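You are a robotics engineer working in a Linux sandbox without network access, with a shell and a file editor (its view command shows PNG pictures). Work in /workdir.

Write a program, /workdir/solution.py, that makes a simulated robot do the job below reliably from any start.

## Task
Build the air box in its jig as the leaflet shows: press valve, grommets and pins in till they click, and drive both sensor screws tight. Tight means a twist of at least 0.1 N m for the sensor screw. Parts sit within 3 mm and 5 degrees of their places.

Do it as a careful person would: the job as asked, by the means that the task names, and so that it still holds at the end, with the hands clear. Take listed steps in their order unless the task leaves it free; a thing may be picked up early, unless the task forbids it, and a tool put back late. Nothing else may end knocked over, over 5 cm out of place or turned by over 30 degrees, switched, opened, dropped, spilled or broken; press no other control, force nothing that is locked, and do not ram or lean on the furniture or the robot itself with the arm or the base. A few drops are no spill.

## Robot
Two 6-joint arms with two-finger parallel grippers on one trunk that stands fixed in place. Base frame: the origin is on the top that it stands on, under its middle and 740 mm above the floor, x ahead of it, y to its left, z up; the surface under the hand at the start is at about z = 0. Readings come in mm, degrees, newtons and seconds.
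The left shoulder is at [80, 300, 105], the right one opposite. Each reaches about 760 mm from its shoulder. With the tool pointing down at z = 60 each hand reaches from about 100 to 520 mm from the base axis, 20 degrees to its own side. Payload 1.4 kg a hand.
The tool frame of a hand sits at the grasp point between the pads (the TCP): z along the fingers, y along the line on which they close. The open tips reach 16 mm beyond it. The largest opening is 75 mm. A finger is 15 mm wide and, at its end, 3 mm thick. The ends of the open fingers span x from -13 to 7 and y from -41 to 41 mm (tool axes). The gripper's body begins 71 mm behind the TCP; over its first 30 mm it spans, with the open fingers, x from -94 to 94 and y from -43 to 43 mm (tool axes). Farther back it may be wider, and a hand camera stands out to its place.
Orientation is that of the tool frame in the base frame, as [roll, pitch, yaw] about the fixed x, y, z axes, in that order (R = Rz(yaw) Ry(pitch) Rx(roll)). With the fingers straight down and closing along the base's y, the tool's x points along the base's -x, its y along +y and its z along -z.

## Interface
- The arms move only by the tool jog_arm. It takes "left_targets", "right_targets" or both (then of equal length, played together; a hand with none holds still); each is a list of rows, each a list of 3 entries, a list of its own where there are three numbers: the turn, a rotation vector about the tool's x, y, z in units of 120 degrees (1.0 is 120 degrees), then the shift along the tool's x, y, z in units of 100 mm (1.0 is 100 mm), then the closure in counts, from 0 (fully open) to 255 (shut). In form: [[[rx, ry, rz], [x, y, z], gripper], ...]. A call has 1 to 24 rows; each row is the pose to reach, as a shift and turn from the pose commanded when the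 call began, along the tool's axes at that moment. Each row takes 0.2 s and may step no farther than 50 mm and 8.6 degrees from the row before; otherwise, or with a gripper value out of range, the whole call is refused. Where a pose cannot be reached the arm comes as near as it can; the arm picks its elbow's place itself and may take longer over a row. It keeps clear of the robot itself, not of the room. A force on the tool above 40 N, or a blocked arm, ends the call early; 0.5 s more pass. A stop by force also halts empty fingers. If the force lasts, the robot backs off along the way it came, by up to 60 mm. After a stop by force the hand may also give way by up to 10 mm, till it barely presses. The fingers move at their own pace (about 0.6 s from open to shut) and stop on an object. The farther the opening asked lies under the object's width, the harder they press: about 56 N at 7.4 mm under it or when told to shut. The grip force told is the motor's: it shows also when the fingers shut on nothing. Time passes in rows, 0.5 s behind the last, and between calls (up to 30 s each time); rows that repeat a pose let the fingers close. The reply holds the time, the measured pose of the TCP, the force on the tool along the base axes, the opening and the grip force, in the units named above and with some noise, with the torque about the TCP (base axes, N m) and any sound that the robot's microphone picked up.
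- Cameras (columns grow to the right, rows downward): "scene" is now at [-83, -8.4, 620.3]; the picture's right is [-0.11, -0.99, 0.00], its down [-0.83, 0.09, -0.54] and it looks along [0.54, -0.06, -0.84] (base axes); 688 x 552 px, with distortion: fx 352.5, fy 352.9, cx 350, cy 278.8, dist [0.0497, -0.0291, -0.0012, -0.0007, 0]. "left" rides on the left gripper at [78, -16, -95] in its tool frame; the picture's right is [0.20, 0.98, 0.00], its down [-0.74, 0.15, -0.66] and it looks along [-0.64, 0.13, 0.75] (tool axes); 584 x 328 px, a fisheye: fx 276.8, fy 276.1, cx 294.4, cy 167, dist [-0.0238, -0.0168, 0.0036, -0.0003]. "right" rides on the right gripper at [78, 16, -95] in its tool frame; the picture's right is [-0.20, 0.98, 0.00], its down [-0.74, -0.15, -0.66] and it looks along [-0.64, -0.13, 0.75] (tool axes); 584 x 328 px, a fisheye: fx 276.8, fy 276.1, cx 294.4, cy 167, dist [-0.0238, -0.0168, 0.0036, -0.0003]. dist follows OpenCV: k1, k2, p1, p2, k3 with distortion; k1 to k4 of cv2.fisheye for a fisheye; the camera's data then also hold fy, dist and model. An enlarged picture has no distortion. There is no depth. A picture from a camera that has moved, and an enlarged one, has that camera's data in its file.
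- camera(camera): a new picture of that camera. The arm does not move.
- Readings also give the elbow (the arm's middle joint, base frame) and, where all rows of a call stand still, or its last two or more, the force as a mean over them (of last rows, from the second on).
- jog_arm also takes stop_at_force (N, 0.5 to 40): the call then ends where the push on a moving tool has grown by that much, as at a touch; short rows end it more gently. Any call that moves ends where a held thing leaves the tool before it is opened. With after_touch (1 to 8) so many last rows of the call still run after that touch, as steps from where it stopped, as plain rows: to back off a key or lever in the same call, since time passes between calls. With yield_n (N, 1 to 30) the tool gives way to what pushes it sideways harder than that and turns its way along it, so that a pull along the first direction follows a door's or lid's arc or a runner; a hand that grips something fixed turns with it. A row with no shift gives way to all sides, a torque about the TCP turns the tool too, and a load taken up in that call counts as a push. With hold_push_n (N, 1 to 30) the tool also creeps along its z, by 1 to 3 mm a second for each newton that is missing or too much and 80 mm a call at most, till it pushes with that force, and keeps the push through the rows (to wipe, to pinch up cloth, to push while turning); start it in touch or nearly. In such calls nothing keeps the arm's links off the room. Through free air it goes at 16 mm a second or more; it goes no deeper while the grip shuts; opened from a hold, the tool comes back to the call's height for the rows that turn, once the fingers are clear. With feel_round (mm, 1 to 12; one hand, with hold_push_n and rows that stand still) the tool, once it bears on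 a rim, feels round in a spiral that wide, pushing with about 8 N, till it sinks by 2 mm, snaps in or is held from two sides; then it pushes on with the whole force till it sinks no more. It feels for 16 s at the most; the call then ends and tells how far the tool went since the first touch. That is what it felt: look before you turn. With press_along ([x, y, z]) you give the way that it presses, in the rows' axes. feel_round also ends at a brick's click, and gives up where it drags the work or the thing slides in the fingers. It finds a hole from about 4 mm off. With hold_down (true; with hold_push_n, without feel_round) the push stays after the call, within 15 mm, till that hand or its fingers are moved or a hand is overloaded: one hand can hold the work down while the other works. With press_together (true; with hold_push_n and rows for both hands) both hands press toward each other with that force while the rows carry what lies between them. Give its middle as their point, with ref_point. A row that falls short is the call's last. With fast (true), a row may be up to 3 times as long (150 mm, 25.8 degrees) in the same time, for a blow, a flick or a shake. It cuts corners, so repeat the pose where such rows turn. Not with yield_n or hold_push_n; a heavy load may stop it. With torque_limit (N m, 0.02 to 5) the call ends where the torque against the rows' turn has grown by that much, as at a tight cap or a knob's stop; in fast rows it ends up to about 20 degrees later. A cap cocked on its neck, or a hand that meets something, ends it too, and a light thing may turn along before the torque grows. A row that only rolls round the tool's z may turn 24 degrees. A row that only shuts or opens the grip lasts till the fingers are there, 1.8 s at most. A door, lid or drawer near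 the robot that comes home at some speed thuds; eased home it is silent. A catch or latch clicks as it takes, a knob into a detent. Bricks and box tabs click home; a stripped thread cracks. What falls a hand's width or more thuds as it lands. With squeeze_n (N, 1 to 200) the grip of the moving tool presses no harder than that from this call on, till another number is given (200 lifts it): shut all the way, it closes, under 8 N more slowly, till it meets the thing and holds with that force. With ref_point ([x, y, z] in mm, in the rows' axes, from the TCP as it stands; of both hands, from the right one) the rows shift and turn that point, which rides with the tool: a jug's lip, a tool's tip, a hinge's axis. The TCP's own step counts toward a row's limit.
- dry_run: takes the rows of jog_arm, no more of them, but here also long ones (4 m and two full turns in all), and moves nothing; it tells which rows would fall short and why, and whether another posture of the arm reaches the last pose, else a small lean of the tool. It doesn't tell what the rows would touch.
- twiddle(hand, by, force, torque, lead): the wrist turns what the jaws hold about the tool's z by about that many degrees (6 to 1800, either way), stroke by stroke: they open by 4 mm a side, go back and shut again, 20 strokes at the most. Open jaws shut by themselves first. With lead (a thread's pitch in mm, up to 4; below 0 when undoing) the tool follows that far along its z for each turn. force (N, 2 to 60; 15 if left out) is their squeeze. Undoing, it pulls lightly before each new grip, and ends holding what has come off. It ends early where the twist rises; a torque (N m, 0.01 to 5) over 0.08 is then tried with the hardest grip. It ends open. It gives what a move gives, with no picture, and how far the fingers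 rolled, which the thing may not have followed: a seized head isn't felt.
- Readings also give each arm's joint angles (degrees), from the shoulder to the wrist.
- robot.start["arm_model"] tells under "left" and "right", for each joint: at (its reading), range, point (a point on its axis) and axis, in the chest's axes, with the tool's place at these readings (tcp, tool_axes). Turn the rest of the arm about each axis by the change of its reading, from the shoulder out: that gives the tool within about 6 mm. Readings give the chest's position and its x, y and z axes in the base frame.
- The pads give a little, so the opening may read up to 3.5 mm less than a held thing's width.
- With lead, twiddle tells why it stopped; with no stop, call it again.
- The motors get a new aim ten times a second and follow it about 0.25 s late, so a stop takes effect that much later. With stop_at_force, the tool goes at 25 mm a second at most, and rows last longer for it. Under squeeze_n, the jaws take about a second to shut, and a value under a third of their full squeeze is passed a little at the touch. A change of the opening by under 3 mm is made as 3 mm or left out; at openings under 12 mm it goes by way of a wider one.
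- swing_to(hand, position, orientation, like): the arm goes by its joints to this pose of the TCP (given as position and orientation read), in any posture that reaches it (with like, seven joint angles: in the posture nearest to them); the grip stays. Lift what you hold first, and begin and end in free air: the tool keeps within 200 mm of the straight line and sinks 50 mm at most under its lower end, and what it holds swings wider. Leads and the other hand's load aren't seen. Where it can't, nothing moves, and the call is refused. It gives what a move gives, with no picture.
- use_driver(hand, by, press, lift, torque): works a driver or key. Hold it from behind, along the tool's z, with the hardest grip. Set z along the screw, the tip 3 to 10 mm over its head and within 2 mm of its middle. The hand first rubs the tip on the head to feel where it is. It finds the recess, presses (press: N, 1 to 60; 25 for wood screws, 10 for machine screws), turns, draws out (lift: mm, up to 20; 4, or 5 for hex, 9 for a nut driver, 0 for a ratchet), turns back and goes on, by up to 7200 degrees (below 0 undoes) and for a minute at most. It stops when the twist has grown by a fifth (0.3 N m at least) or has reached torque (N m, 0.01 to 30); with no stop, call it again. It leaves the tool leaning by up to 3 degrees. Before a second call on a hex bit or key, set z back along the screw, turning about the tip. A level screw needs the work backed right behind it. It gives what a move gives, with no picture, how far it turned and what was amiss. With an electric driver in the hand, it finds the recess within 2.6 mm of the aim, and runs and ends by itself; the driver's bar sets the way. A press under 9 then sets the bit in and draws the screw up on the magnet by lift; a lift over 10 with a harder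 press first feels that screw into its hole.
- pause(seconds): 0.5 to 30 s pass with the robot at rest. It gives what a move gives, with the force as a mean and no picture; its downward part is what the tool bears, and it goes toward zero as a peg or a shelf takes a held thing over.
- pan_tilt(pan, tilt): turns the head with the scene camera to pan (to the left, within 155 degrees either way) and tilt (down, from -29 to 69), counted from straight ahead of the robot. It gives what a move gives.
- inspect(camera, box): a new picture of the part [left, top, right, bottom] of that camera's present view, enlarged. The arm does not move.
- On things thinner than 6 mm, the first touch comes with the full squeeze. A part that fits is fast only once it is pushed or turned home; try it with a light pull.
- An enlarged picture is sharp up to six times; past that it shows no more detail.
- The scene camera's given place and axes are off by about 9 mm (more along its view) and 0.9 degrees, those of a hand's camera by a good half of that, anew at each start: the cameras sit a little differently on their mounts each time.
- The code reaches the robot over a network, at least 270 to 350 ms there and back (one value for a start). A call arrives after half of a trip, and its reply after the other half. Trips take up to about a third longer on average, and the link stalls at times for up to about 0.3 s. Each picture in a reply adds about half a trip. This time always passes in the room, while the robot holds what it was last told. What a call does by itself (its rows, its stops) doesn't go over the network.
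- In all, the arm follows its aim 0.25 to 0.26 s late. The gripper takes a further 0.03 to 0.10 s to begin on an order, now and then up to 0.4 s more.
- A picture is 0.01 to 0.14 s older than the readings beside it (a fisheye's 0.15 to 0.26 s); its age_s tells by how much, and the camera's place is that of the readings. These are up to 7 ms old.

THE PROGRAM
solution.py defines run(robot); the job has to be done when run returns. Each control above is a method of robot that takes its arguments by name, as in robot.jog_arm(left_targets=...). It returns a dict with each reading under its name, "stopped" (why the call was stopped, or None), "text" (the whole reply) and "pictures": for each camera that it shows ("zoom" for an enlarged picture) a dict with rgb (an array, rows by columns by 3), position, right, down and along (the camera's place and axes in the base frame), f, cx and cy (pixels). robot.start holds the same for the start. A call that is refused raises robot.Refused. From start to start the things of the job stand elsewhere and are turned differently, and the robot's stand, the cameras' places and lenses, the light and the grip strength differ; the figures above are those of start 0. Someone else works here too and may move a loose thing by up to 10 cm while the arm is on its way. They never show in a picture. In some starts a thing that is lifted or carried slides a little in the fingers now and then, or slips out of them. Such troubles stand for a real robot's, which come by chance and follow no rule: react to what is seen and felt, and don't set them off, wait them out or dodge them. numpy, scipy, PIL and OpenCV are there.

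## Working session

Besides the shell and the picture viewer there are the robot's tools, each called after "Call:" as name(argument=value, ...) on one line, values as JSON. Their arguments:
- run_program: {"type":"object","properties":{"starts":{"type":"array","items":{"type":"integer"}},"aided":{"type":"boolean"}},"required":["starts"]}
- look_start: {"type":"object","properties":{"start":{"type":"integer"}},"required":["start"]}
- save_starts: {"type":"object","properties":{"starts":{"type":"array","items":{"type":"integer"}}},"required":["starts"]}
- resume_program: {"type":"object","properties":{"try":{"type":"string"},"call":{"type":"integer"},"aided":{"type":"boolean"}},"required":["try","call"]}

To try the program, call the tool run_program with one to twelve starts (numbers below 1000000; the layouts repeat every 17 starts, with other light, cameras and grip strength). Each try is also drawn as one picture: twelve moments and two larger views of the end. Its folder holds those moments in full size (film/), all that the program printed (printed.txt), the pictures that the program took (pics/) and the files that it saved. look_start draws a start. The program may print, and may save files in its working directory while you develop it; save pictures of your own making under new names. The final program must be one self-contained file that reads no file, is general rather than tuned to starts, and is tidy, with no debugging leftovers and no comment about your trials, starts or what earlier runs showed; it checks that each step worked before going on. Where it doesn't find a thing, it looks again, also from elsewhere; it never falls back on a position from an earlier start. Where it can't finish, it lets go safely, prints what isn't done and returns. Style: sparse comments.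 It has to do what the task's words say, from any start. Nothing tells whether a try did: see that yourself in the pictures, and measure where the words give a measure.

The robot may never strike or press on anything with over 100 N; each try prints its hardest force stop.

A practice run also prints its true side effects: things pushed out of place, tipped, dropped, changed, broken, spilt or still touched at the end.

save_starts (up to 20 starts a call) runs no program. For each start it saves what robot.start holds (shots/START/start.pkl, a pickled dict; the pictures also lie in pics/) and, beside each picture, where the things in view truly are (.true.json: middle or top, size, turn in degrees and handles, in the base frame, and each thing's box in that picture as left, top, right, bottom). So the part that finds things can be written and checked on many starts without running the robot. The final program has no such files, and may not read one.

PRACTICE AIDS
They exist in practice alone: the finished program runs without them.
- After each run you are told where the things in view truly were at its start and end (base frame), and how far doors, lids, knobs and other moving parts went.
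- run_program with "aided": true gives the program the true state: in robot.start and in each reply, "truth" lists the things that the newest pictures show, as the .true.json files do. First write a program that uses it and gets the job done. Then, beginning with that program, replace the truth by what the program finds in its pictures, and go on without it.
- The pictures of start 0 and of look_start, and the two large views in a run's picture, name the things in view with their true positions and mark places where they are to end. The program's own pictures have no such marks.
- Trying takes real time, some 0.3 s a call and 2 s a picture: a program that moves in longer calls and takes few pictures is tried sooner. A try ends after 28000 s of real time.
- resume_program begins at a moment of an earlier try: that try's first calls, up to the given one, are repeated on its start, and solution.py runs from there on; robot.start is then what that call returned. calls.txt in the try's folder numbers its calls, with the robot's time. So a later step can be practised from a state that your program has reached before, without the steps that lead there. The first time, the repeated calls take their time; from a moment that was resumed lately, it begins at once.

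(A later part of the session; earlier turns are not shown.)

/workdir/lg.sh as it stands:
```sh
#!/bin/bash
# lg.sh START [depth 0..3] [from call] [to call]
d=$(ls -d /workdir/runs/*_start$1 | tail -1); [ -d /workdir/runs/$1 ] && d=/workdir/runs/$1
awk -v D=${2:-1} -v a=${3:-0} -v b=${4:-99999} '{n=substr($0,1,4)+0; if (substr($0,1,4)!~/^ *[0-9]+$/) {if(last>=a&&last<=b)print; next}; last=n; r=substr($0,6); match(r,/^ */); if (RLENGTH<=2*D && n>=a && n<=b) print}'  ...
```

Call:
run_program(starts=[204,205,206,207,208,211,213,214,216,217,218,220], aided=true)

```text
start 204: the program ran to its end; ended at 2603 s after 1076 calls; force stops 0; side effects: none; picture: runs/041_start204/film.png
truly, at the start (base frame, mm): compact housing middle [482.0, 195.0, 35.0], turned -90.0 degrees; panel filter middle [528.0, -109.0, 29.0], turned -89.0 degrees; compact cover middle [487.0, -422.0, 39.0], turned -98.0 degrees; plug-in sensor middle [190.0, -193.0, 24.0], turned -86.0 degrees; drain valve middle [319.0, -26.0, 21.0], turned -154.0 degrees; mount grommet middle [475.0, -13.0, 11.0], turned 75.0 degrees; mount grommet middle [89.0, 7.0, 11.0], turned -38.0 degrees; mount grommet middle [109.0, 159.0, 11.0], turned 82.0 degrees; locking pin middle [279.0, 29.0, 20.0], turned 41.0 degrees; locking pin middle [230.0, 165.0, 8.0], turned 93.0 degrees; locking pin middle [329.0, 382.0, 8.0], turned 110.0 degrees; locking pin middle [370.0, 110.0, 8.0], turned 27.0 degrees; sensor screw middle [460.0, -265.0, 4.0], turned 12.0 degrees; stubby screwdriver middle [296.0, -455.0, 66.0], turned -87.0 degrees; notebook middle [700.0, 400.0, 7.0], turned -81.0 degrees; leaflet middle [742.0, -65.0, 133.0], turned -93.0 degrees
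truly, at the end (base frame, mm): compact housing middle [337.0, -100.0, 47.0], turned -91.0 degrees; panel filter middle [336.0, -100.0, 66.0], turned -91.0 degrees; compact cover middle [336.0, -99.0, 115.0], turned -91.0 degrees; plug-in sensor middle [330.0, -70.0, 140.0], turned -93.0 degrees; mount grommet middle [295.0, -224.0, 67.0], turned 174.0 degrees; mount grommet middle [372.0, -225.0, 67.0], turned -144.0 degrees; mount grommet middle [337.0, 24.0, 67.0], turned -114.0 degrees; locking pin middle [254.0, -159.0, 87.0], turned 154.0 degrees; locking pin middle [414.0, -161.0, 87.0], turned -91.0 degrees; locking pin middle [256.0, -39.0, 87.0], turned 161.0 degrees; locking pin middle [416.0, -41.0, 87.0], turned 93.0 degrees
Setback: the filter is not where it was

start 205: the program ran to its end; ended at 2503 s after 1081 calls; force stops 1, the hardest at 40 N; side effects: none; picture: runs/041_start205/film.png
truly, at the start (base frame, mm): compact housing middle [482.0, 195.0, 35.0], turned -90.0 degrees; panel filter middle [514.0, -132.0, 29.0], turned 68.0 degrees; compact cover middle [454.0, -428.0, 39.0], turned 79.0 degrees; plug-in sensor middle [330.0, -126.0, 36.0], turned -165.0 degrees; drain valve middle [276.0, 373.0, 9.0], turned 174.0 degrees; mount grommet middle [359.0, 419.0, 11.0], turned 132.0 degrees; mount grommet middle [210.0, -49.0, 11.0], turned 166.0 degrees; mount grommet middle [160.0, 245.0, 11.0], turned 89.0 degrees; locking pin middle [216.0, 281.0, 8.0], turned -131.0 degrees; locking pin middle [181.0, 125.0, 8.0], turned -150.0 degrees; locking pin middle [391.0, 365.0, 8.0], turned -14.0 degrees; locking pin middle [266.0, -12.0, 20.0], turned 132.0 degrees; sensor screw middle [301.0, -262.0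, 4.0], turned -98.0 degrees; sensor screw middle [208.0, -161.0, 4.0], turned 46.0 degrees; stubby screwdriver middle [296.0, -455.0, 66.0], turned -87.0 degrees; notebook middle [700.0, 400.0, 7.0], turned -81.0 degrees
truly, at the end (base frame, mm): compact housing middle [336.0, -99.0, 47.0], turned -90.0 degrees; panel filter middle [335.0, -100.0, 66.0], turned 90.0 degrees; compact cover middle [335.0, -98.0, 115.0], turned -90.0 degrees; plug-in sensor middle [329.0, -70.0, 140.0], turned -90.0 degrees; drain valve middle [320.0, -59.0, 26.0], turned 143.0 degrees; mount grommet middle [335.0, 25.0, 67.0], turned 41.0 degrees; mount grommet middle [372.0, -223.0, 67.0], turned 120.0 degrees; mount grommet middle [296.0, -223.0, 67.0], turned 17.0 degrees; locking pin middle [414.0, -159.0, 87.0], turned -94.0 degrees; locking pin middle [255.0, -39.0, 87.0], turned 149.0 degrees; locking pin middle [415.0, -39.0, 87.0], turned 78.0 degrees; locking pin middle [254.0, -159.0, 87.0], turned -147.0 degrees; sensor screw middle [335.0, -93.0, 139.0], turned -81.0 degrees; sensor screw middle [335.0, -45.0, 139.0], turned 90.0 degrees
Setback: the housing is not where it was
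Setback: the screw is not where it was

start 206: the program ran to its end; ended at 2892 s after 1197 calls; force stops 0; side effects: none; picture: runs/041_start206/film.png
truly, at the start (base frame, mm): compact housing middle [482.0, 95.0, 35.0], turned -90.0 degrees; panel filter middle [515.0, -200.0, 29.0], turned 173.0 degrees; compact cover middle [495.0, -563.0, 39.0], turned 176.0 degrees; plug-in sensor middle [255.0, -156.0, 36.0], turned 83.0 degrees; drain valve middle [351.0, -34.0, 9.0], turned -47.0 degrees; mount grommet middle [85.0, 87.0, 11.0], turned -66.0 degrees; mount grommet middle [85.0, -2.0, 11.0], turned 173.0 degrees; mount grommet middle [118.0, -54.0, 11.0], turned -170.0 degrees; locking pin middle [164.0, -137.0, 8.0], turned -137.0 degrees; locking pin middle [228.0, 25.0, 8.0], turned 67.0 degrees; locking pin middle [222.0, -58.0, 8.0], turned 67.0 degrees; locking pin middle [326.0, -192.0, 20.0], turned 152.0 degrees; sensor screw middle [380.0, -196.0, 16.0], turned -28.0 degrees; sensor screw middle [189.0, -327.0, 4.0], turned -174.0 degrees; stubby screwdriver middle [296.0, -555.0, 66.0], turned -87.0 degrees; notebook middle [700.0, 300.0, 7.0], turned -81.0 degrees
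truly, at the end (base frame, mm): compact housing middle [337.0, -200.0, 47.0], turned -91.0 degrees; panel filter middle [335.0, -200.0, 66.0], turned -91.0 degrees; compact cover middle [335.0, -200.0, 115.0], turned -91.0 degrees; plug-in sensor middle [329.0, -171.0, 140.0], turned -92.0 degrees; mount grommet middle [371.0, -325.0, 67.0], turned -141.0 degrees; mount grommet middle [295.0, -324.0, 67.0], turned -23.0 degrees; mount grommet middle [337.0, -76.0, 67.0], turned 159.0 degrees; locking pin middle [254.0, -259.0, 87.0], turned 106.0 degrees; locking pin middle [414.0, -261.0, 88.0], turned -103.0 degrees; locking pin middle [256.0, -139.0, 88.0], turned 168.0 degrees; locking pin middle [416.0, -141.0, 88.0], turned 103.0 degrees; sensor screw middle [336.0, -147.0, 139.0], turned 63.0 degrees; sensor screw middle [335.0, -195.0, 139.0], turned -127.0 degrees
Setback: out of reach

start 207: the program ran to its end; ended at 2230 s after 929 calls; force stops 0; side effects: none; picture: runs/041_start207/film.png
truly, at the start (base frame, mm): compact housing middle [458.0, 609.0, 35.0], turned 89.0 degrees; panel filter middle [517.0, 338.0, 29.0], turned -2.0 degrees; compact cover middle [454.0, -1.0, 39.0], turned -94.0 degrees; plug-in sensor middle [179.0, 213.0, 24.0], turned 157.0 degrees; drain valve middle [381.0, 277.0, 21.0], turned -65.0 degrees; mount grommet middle [252.0, 752.0, 11.0], turned 124.0 degrees; mount grommet middle [189.0, 635.0, 11.0], turned 139.0 degrees; mount grommet middle [120.0, 442.0, 11.0], turned 22.0 degrees; locking pin middle [183.0, 724.0, 8.0], turned -14.0 degrees; locking pin middle [193.0, 687.0, 8.0], turned 35.0 degrees; locking pin middle [213.0, 334.0, 8.0], turned -169.0 degrees; locking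 pin middle [295.0, 321.0, 20.0], turned -145.0 degrees; sensor screw middle [168.0, 50.0, 4.0], turned -116.0 degrees; sensor screw middle [204.0, 162.0, 4.0], turned 132.0 degrees; stubby screwdriver middle [296.0, -55.0, 66.0], turned -87.0 degrees; leaflet middle [737.0, 324.0, 133.0], turned -93.0 degrees
truly, at the end (base frame, mm): compact housing middle [336.0, 299.0, 47.0], turned -91.0 degrees; panel filter middle [336.0, 299.0, 66.0], turned -91.0 degrees; compact cover middle [335.0, 300.0, 115.0], turned -91.0 degrees; plug-in sensor middle [329.0, 328.0, 140.0], turned -91.0 degrees; drain valve middle [321.0, 340.0, 26.0], turned -82.0 degrees; mount grommet middle [371.0, 175.0, 67.0], turned 18.0 degrees; mount grommet middle [337.0, 423.0, 67.0], turned 152.0 degrees; mount grommet middle [295.0, 176.0, 67.0], turned -99.0 degrees; locking pin middle [416.0, 358.0, 87.0], turned 119.0 degrees; locking pin middle [256.0, 361.0, 87.0], turned 135.0 degrees; locking pin middle [414.0, 238.0, 87.0], turned -94.0 degrees; locking pin middle [254.0, 241.0, 87.0], turned -162.0 degrees; sensor screw middle [335.0, 305.0, 139.0], turned -176.0 degrees

start 208: the program ran to its end; ended at 2561 s after 1113 calls; force stops 1, the hardest at 40 N; side effects: none; picture: runs/041_start208/film.png
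truly, at the start (base frame, mm): compact housing middle [482.0, -5.0, 35.0], turned -90.0 degrees; panel filter middle [521.0, -332.0, 29.0], turned 114.0 degrees; compact cover middle [526.0, -672.0, 39.0], turned 87.0 degrees; plug-in sensor middle [189.0, -457.0, 24.0], turned 150.0 degrees; drain valve middle [361.0, -138.0, 9.0], turned 144.0 degrees; mount grommet middle [323.0, -297.0, 23.0], turned 156.0 degrees; mount grommet middle [374.0, -37.0, 13.0], turned -148.0 degrees; mount grommet middle [105.0, -1.0, 11.0], turned 124.0 degrees; locking pin middle [369.0, -89.0, 8.0], turned -47.0 degrees; locking pin middle [224.0, -86.0, 8.0], turned 56.0 degrees; locking pin middle [212.0, -145.0, 8.0], turned -23.0 degrees; locking pin middle [268.0, 132.0, 8.0], turned -146.0 degrees; sensor screw middle [323.0, -415.0, 16.0], turned -72.0 degrees; sensor screw middle [200.0, -395.0, 4.0], turned 164.0 degrees; notebook middle [700.0, 200.0, 7.0], turned -81.0 degrees; leaflet middle [739.0, -237.0, 133.0], turned -92.0 degrees
truly, at the end (base frame, mm): compact housing middle [337.0, -299.0, 47.0], turned -91.0 degrees; compact cover middle [335.0, -299.0, 115.0], turned -91.0 degrees; plug-in sensor middle [329.0, -270.0, 140.0], turned -91.0 degrees; mount grommet middle [337.0, -175.0, 67.0], turned -130.0 degrees; mount grommet middle [296.0, -423.0, 67.0], turned -116.0 degrees; mount grommet middle [372.0, -424.0, 67.0], turned -22.0 degrees; locking pin middle [414.0, -360.0, 87.0], turned -99.0 degrees; locking pin middle [254.0, -358.0, 87.0], turned -137.0 degrees; locking pin middle [416.0, -240.0, 87.0], turned 101.0 degrees; locking pin middle [256.0, -238.0, 87.0], turned 118.0 degrees
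Setback: the screw is not where it was
Setback: the cover is not where it was
Setback: stopped in row 4 (right hand): the force on the tool passed its limit at 40 N (the readings are from after the stop); the commanded pose is now the measured one

start 211: the program ran to its end; ended at 2618 s after 1096 calls; force stops 0; side effects: none; picture: runs/041_start211/film.png
truly, at the start (base frame, mm): compact housing middle [452.0, 248.0, 35.0], turned 94.0 degrees; panel filter middle [518.0, -160.0, 29.0], turned -89.0 degrees; compact cover middle [505.0, -455.0, 39.0], turned -91.0 degrees; plug-in sensor middle [133.0, -25.0, 11.0], turned 81.0 degrees; drain valve middle [577.0, 119.0, 9.0], turned -88.0 degrees; mount grommet middle [150.0, 75.0, 11.0], turned 132.0 degrees; mount grommet middle [156.0, 219.0, 11.0], turned 159.0 degrees; mount grommet middle [185.0, -10.0, 11.0], turned -174.0 degrees; locking pin middle [298.0, -42.0, 20.0], turned -52.0 degrees; locking pin middle [225.0, 132.0, 8.0], turned -90.0 degrees; locking pin middle [319.0, -114.0, 20.0], turned 167.0 degrees; locking pin middle [517.0, 19.0, 8.0], turned 87.0 degrees; sensor screw middle [304.0, -151.0, 16.0], turned -30.0 degrees; sensor screw middle [174.0, -195.0, 4.0], turned -154.0 degrees; stubby screwdriver middle [296.0, -455.0, 66.0], turned -87.0 degrees; notebook middle [700.0, 400.0, 7.0], turned -81.0 degrees
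truly, at the end (base frame, mm): compact housing middle [337.0, -99.0, 47.0], turned -91.0 degrees; panel filter middle [335.0, -99.0, 66.0], turned -91.0 degrees; compact cover middle [335.0, -98.0, 115.0], turned -91.0 degrees; plug-in sensor middle [330.0, -70.0, 140.0], turned -91.0 degrees; mount grommet middle [337.0, 25.0, 67.0], turned 101.0 degrees; mount grommet middle [296.0, -223.0, 67.0], turned 83.0 degrees; mount grommet middle [372.0, -224.0, 67.0], turned 156.0 degrees; locking pin middle [416.0, -40.0, 87.0], turned 71.0 degrees; locking pin middle [415.0, -160.0, 87.0], turned -99.0 degrees; locking pin middle [255.0, -158.0, 87.0], turned 126.0 degrees; locking pin middle [256.0, -38.0, 87.0], turned -171.0 degrees; sensor screw middle [336.0, -45.0, 139.0], turned 31.0 degrees; sensor screw middle [335.0, -93.0, 139.0], turned -140.0 degrees
Setback: the arm would meet the robot

start 213: the program ran to its end; ended at 2566 s after 1057 calls; force stops 1, the hardest at 40 N; side effects: none; picture: runs/041_start213/film.png
truly, at the start (base frame, mm): compact housing middle [432.0, 145.0, 35.0], turned -90.0 degrees; panel filter middle [486.0, -272.0, 29.0], turned 104.0 degrees; compact cover middle [437.0, -510.0, 39.0], turned 168.0 degrees; plug-in sensor middle [265.0, -173.0, 36.0], turned 124.0 degrees; drain valve middle [237.0, -41.0, 21.0], turned -110.0 degrees; mount grommet middle [329.0, 334.0, 11.0], turned 8.0 degrees; mount grommet middle [476.0, -117.0, 11.0], turned 174.0 degrees; mount grommet middle [70.0, 133.0, 11.0], turned -34.0 degrees; locking pin middle [304.0, -73.0, 20.0], turned 176.0 degrees; locking pin middle [143.0, 1.0, 8.0], turned 9.0 degrees; locking pin middle [470.0, -19.0, 8.0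], turned -175.0 degrees; locking pin middle [342.0, -22.0, 20.0], turned -17.0 degrees; sensor screw middle [272.0, -109.0, 16.0], turned 44.0 degrees; sensor screw middle [180.0, -234.0, 4.0], turned -110.0 degrees; stubby screwdriver middle [246.0, -505.0, 66.0], turned -87.0 degrees; notebook middle [650.0, 350.0, 7.0], turned -81.0 degrees
truly, at the end (base frame, mm): compact housing middle [287.0, -149.0, 47.0], turned -90.0 degrees; panel filter middle [286.0, -149.0, 66.0], turned -91.0 degrees; compact cover middle [286.0, -148.0, 115.0], turned -90.0 degrees; plug-in sensor middle [280.0, -120.0, 140.0], turned -91.0 degrees; mount grommet middle [246.0, -273.0, 67.0], turned -128.0 degrees; mount grommet middle [286.0, -25.0, 67.0], turned -158.0 degrees; mount grommet middle [322.0, -274.0, 67.0], turned -126.0 degrees; locking pin middle [366.0, -90.0, 87.0], turned -76.0 degrees; locking pin middle [365.0, -210.0, 87.0], turned -121.0 degrees; locking pin middle [205.0, -209.0, 87.0], turned 84.0 degrees; locking pin middle [206.0, -89.0, 87.0], turned -163.0 degrees; sensor screw middle [286.0, -143.0, 139.0], turned -108.0 degrees; sensor screw middle [287.0, -95.0, 139.0], turned -47.0 degrees

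start 214: the program ran to its end; ended at 1714 s after 820 calls; force stops 2, the hardest at 63 N; side effects: ab cover is still touched; picture: runs/041_start214/film.png
truly, at the start (base frame, mm): compact housing middle [464.0, 220.0, 35.0], turned -92.0 degrees; panel filter middle [527.0, -58.0, 29.0], turned -180.0 degrees; compact cover middle [506.0, -460.0, 39.0], turned -165.0 degrees; plug-in sensor middle [299.0, -159.0, 36.0], turned 6.0 degrees; drain valve middle [288.0, -91.0, 21.0], turned 94.0 degrees; mount grommet middle [321.0, 409.0, 11.0], turned 59.0 degrees; mount grommet middle [379.0, -2.0, 23.0], turned -74.0 degrees; mount grommet middle [226.0, 58.0, 11.0], turned 172.0 degrees; locking pin middle [223.0, 344.0, 8.0], turned -147.0 degrees; locking pin middle [222.0, 220.0, 8.0], turned -18.0 degrees; locking pin middle [200.0, 257.0, 8.0], turned 96.0 degrees; locking pin middle [274.0, 334.0, 8.0], turned -16.0 degrees; sensor screw middle [111.0, -7.0, 4.0], turned 100.0 degrees; sensor screw middle [431.0, -288.0, 4.0], turned 133.0 degrees; stubby screwdriver middle [296.0, -455.0, 66.0], turned -87.0 degrees; notebook middle [700.0, 400.0, 7.0], turned -81.0 degrees
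truly, at the end (base frame, mm): compact housing middle [192.0, 172.0, 47.0], turned -120.0 degrees; panel filter middle [187.0, 172.0, 66.0], turned -120.0 degrees; compact cover middle [3.0, 139.0, 90.0], turned -158.0 degrees; plug-in sensor middle [104.0, -8.0, 14.0], turned 9.0 degrees; mount grommet middle [94.0, 85.0, 55.0], turned -121.0 degrees; mount grommet middle [250.0, 280.0, 75.0], turned -121.0 degrees; mount grommet middle [159.0, 46.0, 63.0], turned 96.0 degrees; locking pin middle [138.0, 23.0, 8.0], turned 167.0 degrees; locking pin middle [228.0, 258.0, 8.0], turned 180.0 degrees; locking pin middle [151.0, 315.0, 8.0], turned -125.0 degrees; locking pin middle [274.0, 334.0, 8.0], turned -16.0 degrees; sensor screw middle [431.0, -288.0, 4.0], turned 133.0 degrees
Setback: the pin is not where it was
Setback: stopped in row 6 (left hand): the force on the tool passed its limit at 48 N (the readings are from after the stop); the commanded pose is now the measured one
Setback: the pin is not where it was
Setback: stopped in row 4 (right hand): the arm was blocked (hand on something outside); the commanded pose is now the measured one
Setback: stopped in row 13 (left hand): the force on the tool passed its limit at 63 N (the readings are from after the stop); the commanded pose is now the measured one
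Setback: the pin is not where it was

start 216: the program ran to its end; ended at 1656 s after 755 calls; force stops 1, the hardest at 40 N; side effects: none; picture: runs/041_start216/film.png
truly, at the start (base frame, mm): compact housing middle [447.0, 120.0, 35.0], turned -91.0 degrees; panel filter middle [518.0, -220.0, 29.0], turned -6.0 degrees; compact cover middle [502.0, -550.0, 39.0], turned -84.0 degrees; plug-in sensor middle [140.0, -458.0, 24.0], turned 85.0 degrees; drain valve middle [320.0, -144.0, 21.0], turned 31.0 degrees; mount grommet middle [216.0, 173.0, 11.0], turned -100.0 degrees; mount grommet middle [183.0, -136.0, 11.0], turned -141.0 degrees; mount grommet middle [608.0, -64.0, 11.0], turned -78.0 degrees; locking pin middle [197.0, 240.0, 8.0], turned 179.0 degrees; locking pin middle [304.0, -96.0, 20.0], turned -98.0 degrees; locking pin middle [464.0, -75.0, 8.0], turned 127.0 degrees; locking pin middle [172.0, 93.0, 8.0], turned 41.0 degrees; sensor screw middle [353.0, -206.0, 16.0], turned 153.0 degrees; sensor screw middle [220.0, -354.0, 4.0], turned 37.0 degrees; stubby screwdriver middle [296.0, -555.0, 66.0], turned -87.0 degrees; notebook middle [700.0, 300.0, 7.0], turned -81.0 degrees
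truly, at the end (base frame, mm): compact housing middle [337.0, -199.0, 47.0], turned -90.0 degrees; panel filter middle [337.0, -199.0, 66.0], turned 90.0 degrees; compact cover middle [336.0, -198.0, 115.0], turned -90.0 degrees; plug-in sensor middle [126.0, -527.0, 24.0], turned -75.0 degrees; mount grommet middle [336.0, -75.0, 67.0], turned -85.0 degrees; mount grommet middle [297.0, -323.0, 67.0], turned -139.0 degrees; mount grommet middle [373.0, -323.0, 67.0], turned -153.0 degrees; locking pin middle [415.0, -259.0, 87.0], turned -112.0 degrees; locking pin middle [416.0, -139.0, 87.0], turned 79.0 degrees; locking pin middle [256.0, -139.0, 87.0], turned 169.0 degrees; locking pin middle [255.0, -259.0, 87.0], turned 129.0 degrees; sensor screw middle [185.0, -554.0, 4.0], turned -4.0 degrees; sensor screw middle [220.0, -354.0, 4.0], turned 37.0 degrees
Setback: stopped in row 4 (right hand): the force on the tool passed its limit at 40 N (the readings are from after the stop); the commanded pose is now the measured one
Setback: the sensor is not where it was
Setback: no way to move the sensor
Setback: no way to move the sensor
Setback: no way to move the sensor
Setback: no way to move the sensor
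Setback: no way to move the sensor

start 217: the program ran to its end; ended at 2792 s after 1175 calls; force stops 0; side effects: none; picture: runs/041_start217/film.png
truly, at the start (base frame, mm): compact housing middle [482.0, 195.0, 35.0], turned -90.0 degrees; panel filter middle [517.0, -162.0, 29.0], turned 82.0 degrees; compact cover middle [526.0, -473.0, 39.0], turned -169.0 degrees; plug-in sensor middle [165.0, -127.0, 24.0], turned -71.0 degrees; drain valve middle [388.0, 261.0, 9.0], turned -101.0 degrees; mount grommet middle [151.0, 185.0, 11.0], turned 99.0 degrees; mount grommet middle [163.0, -44.0, 11.0], turned 39.0 degrees; mount grommet middle [332.0, -169.0, 23.0], turned -129.0 degrees; locking pin middle [255.0, 373.0, 8.0], turned -13.0 degrees; locking pin middle [335.0, -36.0, 20.0], turned -48.0 degrees; locking pin middle [203.0, 119.0, 8.0], turned 93.0 degrees; locking pin middle [257.0, 8.0, 20.0], turned -144.0 degrees; sensor screw middle [248.0, -234.0, 16.0], turned 68.0 degrees; sensor screw middle [419.0, -323.0, 4.0], turned -136.0 degrees; stubby screwdriver middle [296.0, -455.0, 66.0], turned -87.0 degrees; notebook middle [700.0, 400.0, 7.0], turned -81.0 degrees
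truly, at the end (base frame, mm): compact housing middle [337.0, -99.0, 47.0], turned -91.0 degrees; panel filter middle [335.0, -99.0, 66.0], turned 89.0 degrees; compact cover middle [336.0, -98.0, 115.0], turned -91.0 degrees; plug-in sensor middle [330.0, -70.0, 140.0], turned -91.0 degrees; drain valve middle [321.0, -59.0, 26.0], turned -4.0 degrees; mount grommet middle [296.0, -223.0, 67.0], turned 37.0 degrees; mount grommet middle [337.0, 25.0, 67.0], turned 68.0 degrees; mount grommet middle [372.0, -224.0, 67.0], turned 35.0 degrees; locking pin middle [416.0, -40.0, 87.0], turned 103.0 degrees; locking pin middle [414.0, -160.0, 87.0], turned -58.0 degrees; locking pin middle [256.0, -38.0, 87.0], turned 149.0 degrees; locking pin middle [254.0, -158.0, 87.0], turned 121.0 degrees; sensor screw middle [336.0, -45.0, 139.0], turned 66.0 degrees

start 218: the program ran to its end; ended at 2906 s after 1214 calls; force stops 1, the hardest at 44 N; side effects: none; picture: runs/041_start218/film.png
truly, at the start (base frame, mm): compact housing middle [482.0, 195.0, 35.0], turned -90.0 degrees; panel filter middle [513.0, -154.0, 29.0], turned -93.0 degrees; compact cover middle [499.0, -482.0, 39.0], turned -32.0 degrees; plug-in sensor middle [119.0, -136.0, 24.0], turned 166.0 degrees; drain valve middle [302.0, -154.0, 21.0], turned -66.0 degrees; mount grommet middle [203.0, 141.0, 11.0], turned -168.0 degrees; mount grommet middle [382.0, -28.0, 23.0], turned 28.0 degrees; locking pin middle [259.0, 74.0, 8.0], turned 130.0 degrees; locking pin middle [334.0, 69.0, 8.0], turned -103.0 degrees; locking pin middle [167.0, 229.0, 8.0], turned 84.0 degrees; locking pin middle [371.0, -150.0, 20.0], turned 25.0 degrees; sensor screw middle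 [297.0, -21.0, 16.0], turned 123.0 degrees; sensor screw middle [163.0, -33.0, 4.0], turned -77.0 degrees; stubby screwdriver middle [296.0, -455.0, 66.0], turned -87.0 degrees; notebook middle [700.0, 400.0, 7.0], turned -81.0 degrees; leaflet middle [704.0, -75.0, 133.0], turned -89.0 degrees
truly, at the end (base frame, mm): compact housing middle [337.0, -101.0, 47.0], turned -90.0 degrees; panel filter middle [336.0, -102.0, 66.0], turned -90.0 degrees; compact cover middle [336.0, -101.0, 115.0], turned -91.0 degrees; plug-in sensor middle [330.0, -72.0, 140.0], turned -91.0 degrees; mount grommet middle [373.0, -225.0, 67.0], turned 174.0 degrees; mount grommet middle [336.0, 23.0, 67.0], turned -17.0 degrees; mount grommet middle [297.0, -225.0, 67.0], turned 129.0 degrees; locking pin middle [255.0, -160.0, 87.0], turned 110.0 degrees; locking pin middle [415.0, -161.0, 87.0], turned -107.0 degrees; locking pin middle [416.0, -41.0, 87.0], turned 104.0 degrees; locking pin middle [256.0, -40.0, 87.0], turned -126.0 degrees
Setback: out of reach

start 220: the program ran to its end; ended at 2555 s after 1098 calls; force stops 0; side effects: none; picture: runs/041_start220/film.png
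truly, at the start (base frame, mm): compact housing middle [461.0, 115.0, 35.0], turned -89.0 degrees; panel filter middle [551.0, -144.0, 29.0], turned -84.0 degrees; compact cover middle [493.0, -443.0, 39.0], turned 114.0 degrees; plug-in sensor middle [420.0, -211.0, 36.0], turned -88.0 degrees; drain valve middle [199.0, 53.0, 9.0], turned -11.0 degrees; mount grommet middle [56.0, 109.0, 11.0], turned 52.0 degrees; mount grommet middle [126.0, -147.0, 11.0], turned 5.0 degrees; mount grommet middle [168.0, 233.0, 11.0], turned -28.0 degrees; locking pin middle [438.0, -70.0, 8.0], turned 111.0 degrees; locking pin middle [299.0, -31.0, 8.0], turned 163.0 degrees; locking pin middle [290.0, -208.0, 20.0], turned 161.0 degrees; locking pin middle [287.0, -125.0, 20.0], turned 178.0 degrees; sensor screw middle [209.0, -389.0, 4.0], turned 137.0 degrees; sensor screw middle [156.0, -255.0, 4.0], turned 160.0 degrees; stubby screwdriver middle [296.0, -555.0, 66.0], turned -87.0 degrees; notebook middle [700.0, 300.0, 7.0], turned -81.0 degrees
truly, at the end (base frame, mm): compact housing middle [337.0, -201.0, 47.0], turned -90.0 degrees; panel filter middle [336.0, -202.0, 66.0], turned -90.0 degrees; compact cover middle [336.0, -201.0, 115.0], turned -91.0 degrees; plug-in sensor middle [330.0, -172.0, 140.0], turned -91.0 degrees; mount grommet middle [297.0, -325.0, 67.0], turned -49.0 degrees; mount grommet middle [336.0, -77.0, 67.0], turned 65.0 degrees; mount grommet middle [373.0, -325.0, 67.0], turned -118.0 degrees; locking pin middle [415.0, -261.0, 87.0], turned -135.0 degrees; locking pin middle [255.0, -261.0, 87.0], turned 138.0 degrees; locking pin middle [256.0, -141.0, 87.0], turned -170.0 degrees; locking pin middle [416.0, -141.0, 87.0],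 turned 152.0 degrees
Setback: the pin is not where it was
```

```bash
cd /workdir; for d in runs/041_*; do echo $d $(grep -E "STEP 17|GAVE|CRASH" $d/log.txt | cut -c1-70) $(grep "END screw" $d/log.txt | sed -E 's/.*\[(.*)\] (\S+) (\S+) \[.*/\1 t\3;/') bouts $(grep -c "turn_screw [lr]" $d/log.txt) True $(grep -c "turn_screw -> True" $d/log.txt) empty $(grep -c "stroke w 0.0" $d/log.txt); done
```

```text
runs/041_start204 1071 STEP 17 end robot 2588s real 4876s cpu 299s 1.0 6.0 139.0 t0; bouts 7 True 2 empty 5
runs/041_start205 1076 STEP 17 end robot 2490s real 5051s cpu 301s 0.0 7.0 139.0 t0; 0.0 55.0 139.0 t0; bouts 7 True 2 empty 4
runs/041_start206 1192 STEP 17 end robot 2878s real 5829s cpu 288s 1.0 53.0 139.0 t0; 0.0 5.0 139.0 t0; bouts 7 True 2 empty 1
runs/041_start207 925 STEP 17 end robot 2218s real 4228s cpu 247s 1.0 53.0 139.0 t0; 0.0 5.0 139.0 t0; bouts 6 True 2 empty 0
runs/041_start208 1109 STEP 17 end robot 2549s real 4717s cpu 317s 1.0 54.0 139.0 t0; 0.0 6.0 139.0 t0; bouts 6 True 2 empty 0
runs/041_start211 1091 STEP 17 end robot 2604s real 5242s cpu 305s 1.0 55.0 139.0 t0; 0.0 7.0 139.0 t0; bouts 6 True 2 empty 0
runs/041_start213 1052 STEP 17 end robot 2552s real 4539s cpu 305s 1.0 7.0 139.0 t0; 2.0 55.0 139.0 t0; bouts 6 True 2 empty 0
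runs/041_start214 815 GAVE UP fit the pin -241.0 96.0 4.0 t78; 96.0 -188.0 4.0 t78; bouts 0 True 0 empty 0
runs/041_start216 754 GAVE UP fit the sensor -150.0 -354.0 4.0 t78; -115.0 -154.0 4.0 t78; bouts 0 True 0 empty 0
runs/041_start217 1170 STEP 17 end robot 2778s real 4974s cpu 290s 1.0 55.0 139.0 t0; 1.0 7.0 139.0 t0; bouts 7 True 2 empty 3
runs/041_start218 1209 STEP 17 end robot 2891s real 5494s cpu 303s 1.0 4.0 139.0 t0; 1.0 52.0 139.0 t0; bouts 6 True 2 empty 0
runs/041_start220 1093 STEP 17 end robot 2542s real 4869s cpu 335s 1.0 4.0 139.0 t0; 1.0 52.0 139.0 t0; bouts 6 True 2 empty 0
```

```bash
cd /workdir; CW=170 ./lg.sh 214 1 480 | tail -70
```

```text
 482 pick left pin k 24 at [192.9 499.2 8.0] tilt 90
 493 insert pin tilt 0
 501 feel_way 1 ray [0.9 -0.4 0.0] lean 55
 529 feel_way -> True False
 539 !! Setback: the pin is not where it was
 539 recover
 584 survey MISSING pin
 594 pick left pin k 23 at [201.1 257.5 8.0] tilt 90
 598 pick -> stopped in row 6 (left hand): the force on the tool passed its limit at 48 N (the readings are from after the stop); the commanded pose is now the measured o
 598 !! Setback: stopped in row 6 (left hand): the force on the tool passed its limit at 48 N (the readings are from after the stop); the commanded pose is now the measur
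 598 recover
 634 survey MISSING pin
 648 pick right pin k 45 at [200.6 256.6 8.0] tilt 89
 653 pick -> the pin is not where it was w 26.90
 653 !! Setback: the pin is not where it was
 653 recover
 697 survey MISSING pin
 707 pick right pin k 51 at [138.8 23.0 8.0] tilt 90
 715 pick -> stopped in row 4 (right hand): the arm was blocked (hand on something outside); the commanded pose is now the measured one w 26.90
 715 !! Setback: stopped in row 4 (right hand): the arm was blocked (hand on something outside); the commanded pose is now the measured one
 715 recover
 742 survey MISSING pin
 756 pick left pin k 20 at [201.1 257.5 8.0] tilt 90
 760 pick -> stopped in row 13 (left hand): the force on the tool passed its limit at 63 N (the readings are from after the stop); the commanded pose is now the measured 
 760 !! Setback: stopped in row 13 (left hand): the force on the tool passed its limit at 63 N (the readings are from after the stop); the commanded pose is now the measu
 760 recover
 799 survey MISSING pin
 809 pick left pin k 23 at [201.1 257.5 8.0] tilt 90
 812 pick -> None w 27.20
 812 pick left pin k 13 at [140.3 23.8 8.0] tilt 90
 815 pick -> the pin is not where it was w 27.50
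 815 !! Setback: the pin is not where it was
 815 GAVE UP fit the pin
 820 END housing [-143.0 272.0 47.0] -120.00 7 [-7.0, 101.0]
 820 END filter [-148.0 272.0 66.0] -120.00 7 [24.0, 107.0]
 820 END cover [-332.0 239.0 90.0] -158.00 36 [-17.0, 197.0]
 820 END sensor [-231.0 92.0 14.0] 9.00 71 [-11.0, 38.0]
 820 END valve [-134.0 315.0 27.0] 63.00 7 [16.0, 38.0]
 820 END grommet [-241.0 185.0 55.0] -121.00 7 [42.0, 69.0]
 820 END grommet [-85.0 380.0 75.0] -121.00 7 [62.0, 89.0]
 820 END grommet [-176.0 146.0 63.0] 96.00 7 [50.0, 77.0]
 820 END pin [-197.0 123.0 8.0] 167.00 90 [-3.0, 19.0]
 820 END pin [-107.0 358.0 8.0] 180.00 90 [-3.0, 19.0]
 820 END pin [-184.0 415.0 8.0] -125.00 90 [-3.0, 19.0]
 820 END pin [-61.0 434.0 8.0] -16.00 90 [0.0, 16.0]
 820 END screw [-241.0 96.0 4.0] 92.00 78 [-4.0, 13.0]
 820 END screw [96.0 -188.0 4.0] 133.00 78 [-4.0, 13.0]
```

View /workdir/runs/041_start214/film.png

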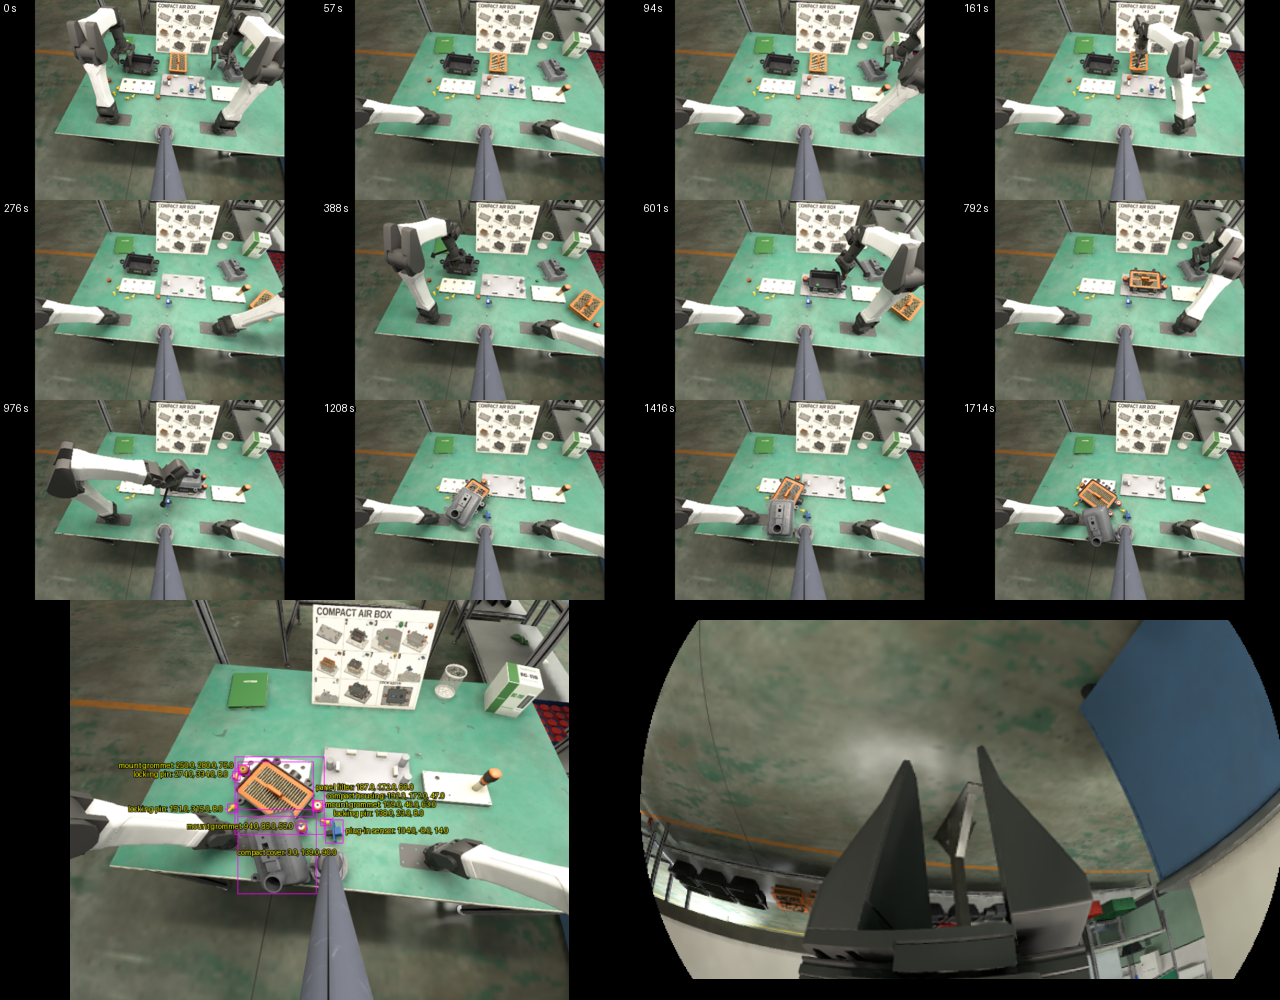

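```bash
cd /workdir; CW=175 ./lg.sh 214 3 470 545 | grep -v plan
```

```text
 470 locate l [1.1 0.6 -0.8 0.1 -0.0 0.3] jig0.79 sta1.00
 471 grip [-0.2 0.2 -0.4 -0.3 1.7 0.5] sup 0.78 w 14.50 T-e [-0.8 0.8 0.3] tilt 18/19
 471 locate l [-0.1 -0.1 0.2 0.0 0.0 0.0] jig0.97
 471 set_down [197.1 498.9 8.0] tilt 90
 473 TEXT ['heard: thud'] 
 475 locate l [0.0 0.0 0.0 0.0 0.0 0.0]
 476 grip [-0.4 -0.2 -0.2 0.6 2.1 -1.0] sup 0.95 w 14.50 T-e [-1.1 -1.4 0.3] tilt 92/91
 476 locate l [0.0 0.0 0.0 0.0 0.0 0.0]
 478 settle 0.74
 482 locate l [0.0 0.0 0.0 0.0 0.0 0.0]
 482 see pin [-3.1 -0.8 -0.0 -0.2 -0.2 0.3] sup 0.96 T-e [0.1 -1.2 0.0] tilt 90/90
 482 pick left pin k 24 at [192.9 499.2 8.0] tilt 90
 485 locate l [0.0 0.0 0.0 0.0 0.0 0.0]
 485 see pin [0.4 -0.7 0.0 0.1 0.1 -0.2] sup 0.94 T-e [-0.4 -0.5 -0.0] tilt 90/90
 485 way_in lean 35 aside 0.00 spare 12.00
 486 settle 0.50
 489 settle 1.98
 489 settle 1.98
 490 shut 14.50
 492 locate l [0.0 0.0 0.0 0.0 0.0 0.0]
 493 grip [-0.0 0.1 -0.3 -0.0 0.1 0.1] sup 0.94 w 14.50 T-e [-0.9 -0.8 0.6] tilt 90/90
 493 locate l [0.0 0.0 0.0 0.0 0.0 0.0]
 493 insert pin tilt 0
 497 locate l [-0.2 0.1 -0.5 0.1 0.0 -0.1] sta1.00
 498 grip [-0.0 0.0 0.0 0.1 0.4 -0.2] sup 0.94 w 14.50 T-e [-1.9 0.5 0.0] tilt 1/1
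 498 locate l [0.0 0.0 0.0 0.0 0.0 0.0]
 500 locate l [-0.0 -0.0 0.2 0.0 0.0 -0.0] sta1.00
 501 grip [0.0 0.0 -0.0 0.1 -0.0 -0.1] sup 0.95 w 14.50 T-e [-0.9 0.9 -0.2] tilt 0/0
 501 locate l [0.0 0.0 0.0 0.0 0.0 0.0]
 501 feel_way 1 ray [0.9 -0.4 0.0] lean 55
 503 settle 0.30
 504 tap [-0.4 0.1 11.6] [1.1 -0.2 -0.7] T-e [-0.8 0.0 0.1] tilt 1/1
 505 stir [-1.7 10.3 -10.8] [2.4 0.9 0.5] T-e [1.3 1.1 0.5] tilt 2/3
 505 felt [-1.5 10.1 -10.3] P 0.00 err [0.1 0.0 -0.0]
 507 settle 0.45
 508 tap [0.0 0.2 10.4] [0.2 -0.1 -0.1] T-e [-1.1 -0.3 -0.1] tilt 1/0
 509 stir [-5.3 6.5 -11.9] [1.9 2.0 -0.5] T-e [1.7 0.8 0.3] tilt 3/3
 509 felt [-7.2 7.3 -11.1] P 0.00 err [0.1 -0.0 -0.0]
 511 settle 0.57
 512 tap [1.1 0.4 11.3] [0.0 0.2 -0.1] T-e [-0.3 -0.0 0.6] tilt 0/0
 513 stir [-2.7 9.1 -9.9] [2.3 0.8 0.1] T-e [-0.6 -0.1 0.8] tilt 2/2
 513 felt [-0.7 8.3 -9.6] P 0.00 err [-0.6 0.3 0.1]
 516 settle 0.49
 517 tap [-0.6 0.3 12.4] [-0.3 -0.2 0.1] T-e [-0.9 -0.3 -0.2] tilt 1/0
 518 stir [-3.8 8.6 -11.0] [2.8 1.4 -1.0] T-e [0.9 1.3 0.2] tilt 3/3
 518 felt [-7.3 10.1 -10.0] P 0.00 err [0.5 -0.1 -0.1]
 522 settle 0.19
 523 tap [-0.3 0.2 10.5] [-0.0 0.3 -0.2] T-e [0.2 0.0 0.3] tilt 0/1
 524 stir [-4.8 9.7 -12.2] [2.5 0.9 0.3] T-e [-0.5 -0.9 -0.0] tilt 3/3
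 524 felt [-3.8 9.2 -11.8] P 0.00 err [-0.4 0.3 -0.0]
 526 settle 0.44
 527 tap [0.3 1.1 8.6] [1.5 0.0 -1.1] T-e [0.3 -0.0 0.5] tilt 2/1
 528 stir [-3.2 3.7 -4.4] [0.9 0.7 -0.0] T-e [0.6 0.2 1.5] tilt 1/1
 528 felt [1.1 1.6 -4.3] P 0.65 err [-0.7 -0.7 1.2]
 529 press 30 False [-9.3 11.1 -18.1] [1.9 1.2 -0.9] T-e [0.6 0.2 1.3] tilt 2/2
 529 feel_way -> True False
 534 locate l [0.7 0.7 -0.1 0.1 -0.0 0.2] jig0.57 sta0.94
 535 locate l [-0.1 0.2 0.5 0.0 -0.0 -0.0] jig0.54
 535 gauge pin False [-4.6 8.4 -18.7 2.6 0.2 59.1] sup 0.04 T-e [1.6 26.2 -47.7] tilt 90/2
 538 locate l [0.1 -0.3 0.1 -0.0 -0.0 -0.0] jig0.63 sta0.94
 539 locate l [-0.0 -0.2 -0.1 -0.0 -0.1 -0.0] jig0.87
 539 gauge pin False [-4.6 8.4 -18.7 2.6 0.2 59.1] sup 0.01 T-e [1.6 26.2 -47.7] tilt 90/2
 539 !! Setback: the pin is not where it was
 539 at persist fit secure gauge
 539 recover
```

```bash
cd /workdir; CW=175 ./lg.sh 216 3 $(grep "STEP 12" runs/041_start216/log.txt | cut -c1-4) | grep -v -E "END|locate|settle" | head -60
```

```text
 640 STEP 12 fit the sensor robot 1355s real 1893s cpu 192s mem 331
 640 plan sensor [140.5 -459.0 23.7] 0.1s 4.05 r8
 640 pick right sensor k 11 at [140.5 -459.0 23.7] tilt 0
 645 see sensor [0.5 0.5 -0.0 -0.1 -0.4 -0.4] sup 0.80 T-e [-1.0 0.6 0.2] tilt 0/0 dyaw 1
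 645 way_in lean 7 aside 0.00 spare 12.00
 654 shut 0.00
 656 pick -> the sensor is not where it was w 12.00
 656 !! Setback: the sensor is not where it was
 656 at persist fit fetch pick
 656 recover
 672 survey MISSING sensor
 672 recover
 688 survey MISSING sensor
 688 sweep right 2311 ['sensor']
 720 plan sensor [125.6 -527.6 24.0] 2.5s None
 720 plan sensor [125.6 -527.6 24.0] 2.5s None
 720 plan sensor [125.6 -527.6 24.0] 2.4s None
 720 !! Setback: no way to move the sensor
 720 at persist fit fetch
 720 recover
 742 survey 
 742 found sensor [301.2 -959.1 22.6] T-e [-175.2 432.1 1.4] tilt 180/141 dyaw 172
 742 plan sensor [301.2 -959.1 22.6] 2.7s None
 742 plan sensor [301.2 -959.1 22.6] 2.6s None
 742 plan sensor [301.2 -959.1 22.6] 2.6s None
 742 !! Setback: no way to move the sensor
 742 at persist fit fetch
 742 recover
 746 survey 
 746 found sensor [299.6 -956.0 22.6] T-e [-173.6 429.0 1.4] tilt 180/141 dyaw 172
 746 plan sensor [299.6 -956.0 22.6] 2.5s None
 746 plan sensor [299.6 -956.0 22.6] 2.6s None
 746 plan sensor [299.6 -956.0 22.6] 2.5s None
 746 !! Setback: no way to move the sensor
 746 at persist fit fetch
 746 recover
 750 survey 
 750 found sensor [299.6 -956.0 22.6] T-e [-173.6 429.0 1.4] tilt 180/141 dyaw 172
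 750 plan sensor [299.6 -956.0 22.6] 2.5s None
 750 plan sensor [299.6 -956.0 22.6] 2.5s None
 750 plan sensor [299.6 -956.0 22.6] 2.5s None
 750 !! Setback: no way to move the sensor
 750 at persist fit fetch
 750 recover
 754 survey 
 754 found sensor [299.6 -956.0 22.6] T-e [-173.6 429.0 1.4] tilt 180/141 dyaw 172
 754 plan sensor [299.6 -956.0 22.6] 2.3s None
 754 plan sensor [299.6 -956.0 22.6] 2.3s None
 754 plan sensor [299.6 -956.0 22.6] 2.4s None
 754 !! Setback: no way to move the sensor
 754 at persist fit fetch
 754 GAVE UP fit the sensor
```

```bash
cd /workdir; CW=175 ./lg.sh 214 3 385 473 | grep -v "plan " | tail -62; ls runs/041_start214/ov | sed -n '/^04[3-7]/p' | tr '\n' ' '; sed -n 455,475p runs/041_start214/calls.txt | cut -c1-150
```

```text
 387 felt [10.8 0.6 4.9] P 0.00 err [-0.2 -0.8 1.3]
 392 settle 0.76
 393 tap [-0.2 0.5 6.7] [-0.2 0.0 0.3] T-e [-2.0 1.0 0.7] tilt 0/0 dyaw 0
 394 stir [1.1 5.7 5.4] [1.9 -1.1 -0.2] T-e [-2.4 1.3 1.0] tilt 2/2 dyaw -0
 394 felt [1.4 6.6 4.6] P 0.00 err [-0.4 -1.4 1.9]
 399 settle 0.95
 400 tap [0.4 0.7 8.4] [0.1 0.2 -0.3] T-e [-2.4 0.6 0.9] tilt 0/0 dyaw -0
 401 stir [5.6 -1.4 6.0] [0.0 -2.0 0.2] T-e [-1.1 0.6 1.2] tilt 2/2 dyaw 0
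 402 stir [11.2 -0.8 6.6] [0.0 -2.1 0.3] T-e [-1.6 0.0 0.7] tilt 2/2 dyaw 0
 402 felt [12.2 1.6 5.0] P 0.00 err [-0.4 -1.6 2.0]
 406 settle 0.42
 407 tap [-0.0 0.0 3.9] [-0.3 0.1 0.1] T-e [-1.9 1.4 0.9] tilt 0/0 dyaw -1
 408 felt [0.9 0.6 1.1] P 0.81 err [-0.5 -0.6 1.9]
 408 feel_way -> True False
 413 locate r [1.2 0.2 -0.1 0.2 -0.0 0.0] jig0.56 rac0.93 hou0.70
 413 gauge cover True [0.9 0.0 -0.0 -0.0 0.1 -0.0] sup 0.74 T-e [-1.2 0.4 1.1] tilt 0/0 dyaw -0
 413 STEP 8 fit the pin robot 884s real 1161s cpu 130s mem 328
 417 pick left pin k 25 at [223.7 344.6 8.0] tilt 89
 421 locate l [0.3 -2.1 -0.1 -0.0 0.1 -0.0] rac0.76
 421 see pin [-0.6 -0.7 -0.1 -0.4 0.6 0.3] sup 0.95 T-e [-0.2 0.0 0.1] tilt 90/90
 421 way_in lean 40 aside 0.00 spare 12.00
 422 settle 0.94
 425 settle 3.65
 427 settle 3.47
 428 shut 14.50
 430 locate l [0.4 0.2 0.2 -0.0 0.0 0.1] rac0.80
 431 grip [0.7 -0.2 0.7 0.1 1.7 -0.1] sup 0.94 w 14.50 T-e [-0.1 -0.1 -0.5] tilt 90/92
 431 locate l [0.1 -0.2 0.1 0.1 0.0 -0.0] rac0.90
 431 insert pin tilt 0
 435 locate l [0.3 0.5 -1.8 0.2 0.1 -0.0] jig0.87 sta1.00 hou0.60 cov0.79
 436 grip [-0.0 0.1 0.1 -0.1 0.7 -0.0] sup 0.96 w 14.50 T-e [-0.2 0.4 -0.1] tilt 1/2
 436 locate l [-0.0 -0.1 -0.0 0.0 0.0 0.0] hou0.64 cov0.90
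 438 locate l [1.0 0.3 1.4 -0.1 -0.1 0.0] jig0.90 sta0.99 hou0.70 cov0.80
 439 grip [-0.0 0.0 0.1 -0.0 -0.1 -0.0] sup 0.97 w 14.50 T-e [-1.2 0.7 -0.1] tilt 3/1
 439 locate l [0.0 0.0 -0.1 -0.0 -0.0 -0.0] hou0.53 cov0.83
 439 feel_way 1 ray [0.9 -0.4 -0.0] lean 52
 441 settle 0.14
 442 tap [-0.2 0.3 9.5] [1.0 0.3 -0.4] T-e [-0.8 0.2 0.2] tilt 2/1
 443 stir [2.7 -1.2 4.2] [-0.2 -1.0 0.7] T-e [-2.4 0.4 1.5] tilt 8/1
 444 stir [4.5 -3.0 2.3] [-0.1 -0.7 -0.2] T-e [-3.3 1.3 2.4] tilt 18/1
 444 felt [4.8 -3.1 2.9] P 0.92 err [-2.8 1.5 0.5]
 449 press 30 False [-6.7 -2.4 -12.0] [1.0 2.7 -2.0] T-e [7.1 0.9 15.7] tilt 18/3
 449 feel_way -> True False
 454 locate l [-0.0 0.6 0.0 0.1 0.1 0.0] jig0.86 sta0.94 hou0.71 cov0.74
 455 locate l [-0.1 -0.0 -0.0 0.0 -0.1 0.0] jig0.70 hou0.59 cov0.71
 455 gauge pin True [2.3 -1.4 4.0 8.3 14.9 -0.1] sup 0.96 T-e [-0.9 -0.2 0.6] tilt 18/17
 458 locate l [0.4 0.5 0.2 -0.0 -0.0 0.0] jig0.90 sta0.92 hou0.64 cov0.83
 459 locate l [0.2 -0.1 0.0 0.0 0.1 0.0] jig0.92 hou0.69 cov0.82
 459 gauge pin True [2.8 -1.8 3.5 8.3 14.6 -0.1] sup 0.88 T-e [-1.4 0.1 1.0] tilt 18/17
 459 pick left pin k 24 at [259.4 -42.1 90.0] tilt 17
 462 locate l [-0.0 0.1 -0.2 -0.1 -0.0 0.0] jig0.82 sta0.99 hou0.79 cov0.81
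 462 see pin [-0.0 0.2 0.2 0.1 0.1 -0.2] sup 0.87 T-e [-1.4 -0.1 0.8] tilt 18/17
 462 way_in lean 38 aside 0.00 spare 12.00
 464 settle 0.14
 467 settle 0.92
 467 settle 0.92
 468 shut 14.50
 470 locate l [1.1 0.6 -0.8 0.1 -0.0 0.3] jig0.79 sta1.00
 471 grip [-0.2 0.2 -0.4 -0.3 1.7 0.5] sup 0.78 w 14.50 T-e [-0.8 0.8 0.3] tilt 18/19
 471 locate l [-0.1 -0.1 0.2 0.0 0.0 0.0] jig0.97
 471 set_down [197.1 498.9 8.0] tilt 90
 473 TEXT ['heard: thud'] 
0431_l_look.jpg 0436_l_look.jpg 0439_l_look.jpg 0455_l_gauge.jpg 0459_l_gauge.jpg 0462_l_see.jpg 0471_l_look.jpg 0476_l_look.jpg 455 981.6 s inspect
456 983.7 s dry_run
457 987.2 s jog_arm
458 987.5 s inspect
459 988.5 s inspect
460 992.0 s dry_run
461 996.2 s jog_arm
462 996.5 s inspect
463 999.5 s jog_arm
464 1001.2 s jog_arm
465 1003.3 s jog_arm
466 1005.0 s jog_arm
467 1007.2 s jog_arm
468 1008.4 s jog_arm
469 1010.7 s jog_arm
470 1011.0 s inspect
471 1014.0 s inspect
472 1017.0 s dry_run
473 1022.7 s jog_arm
474 1025.3 s jog_arm
475 1025.7 s inspect
```

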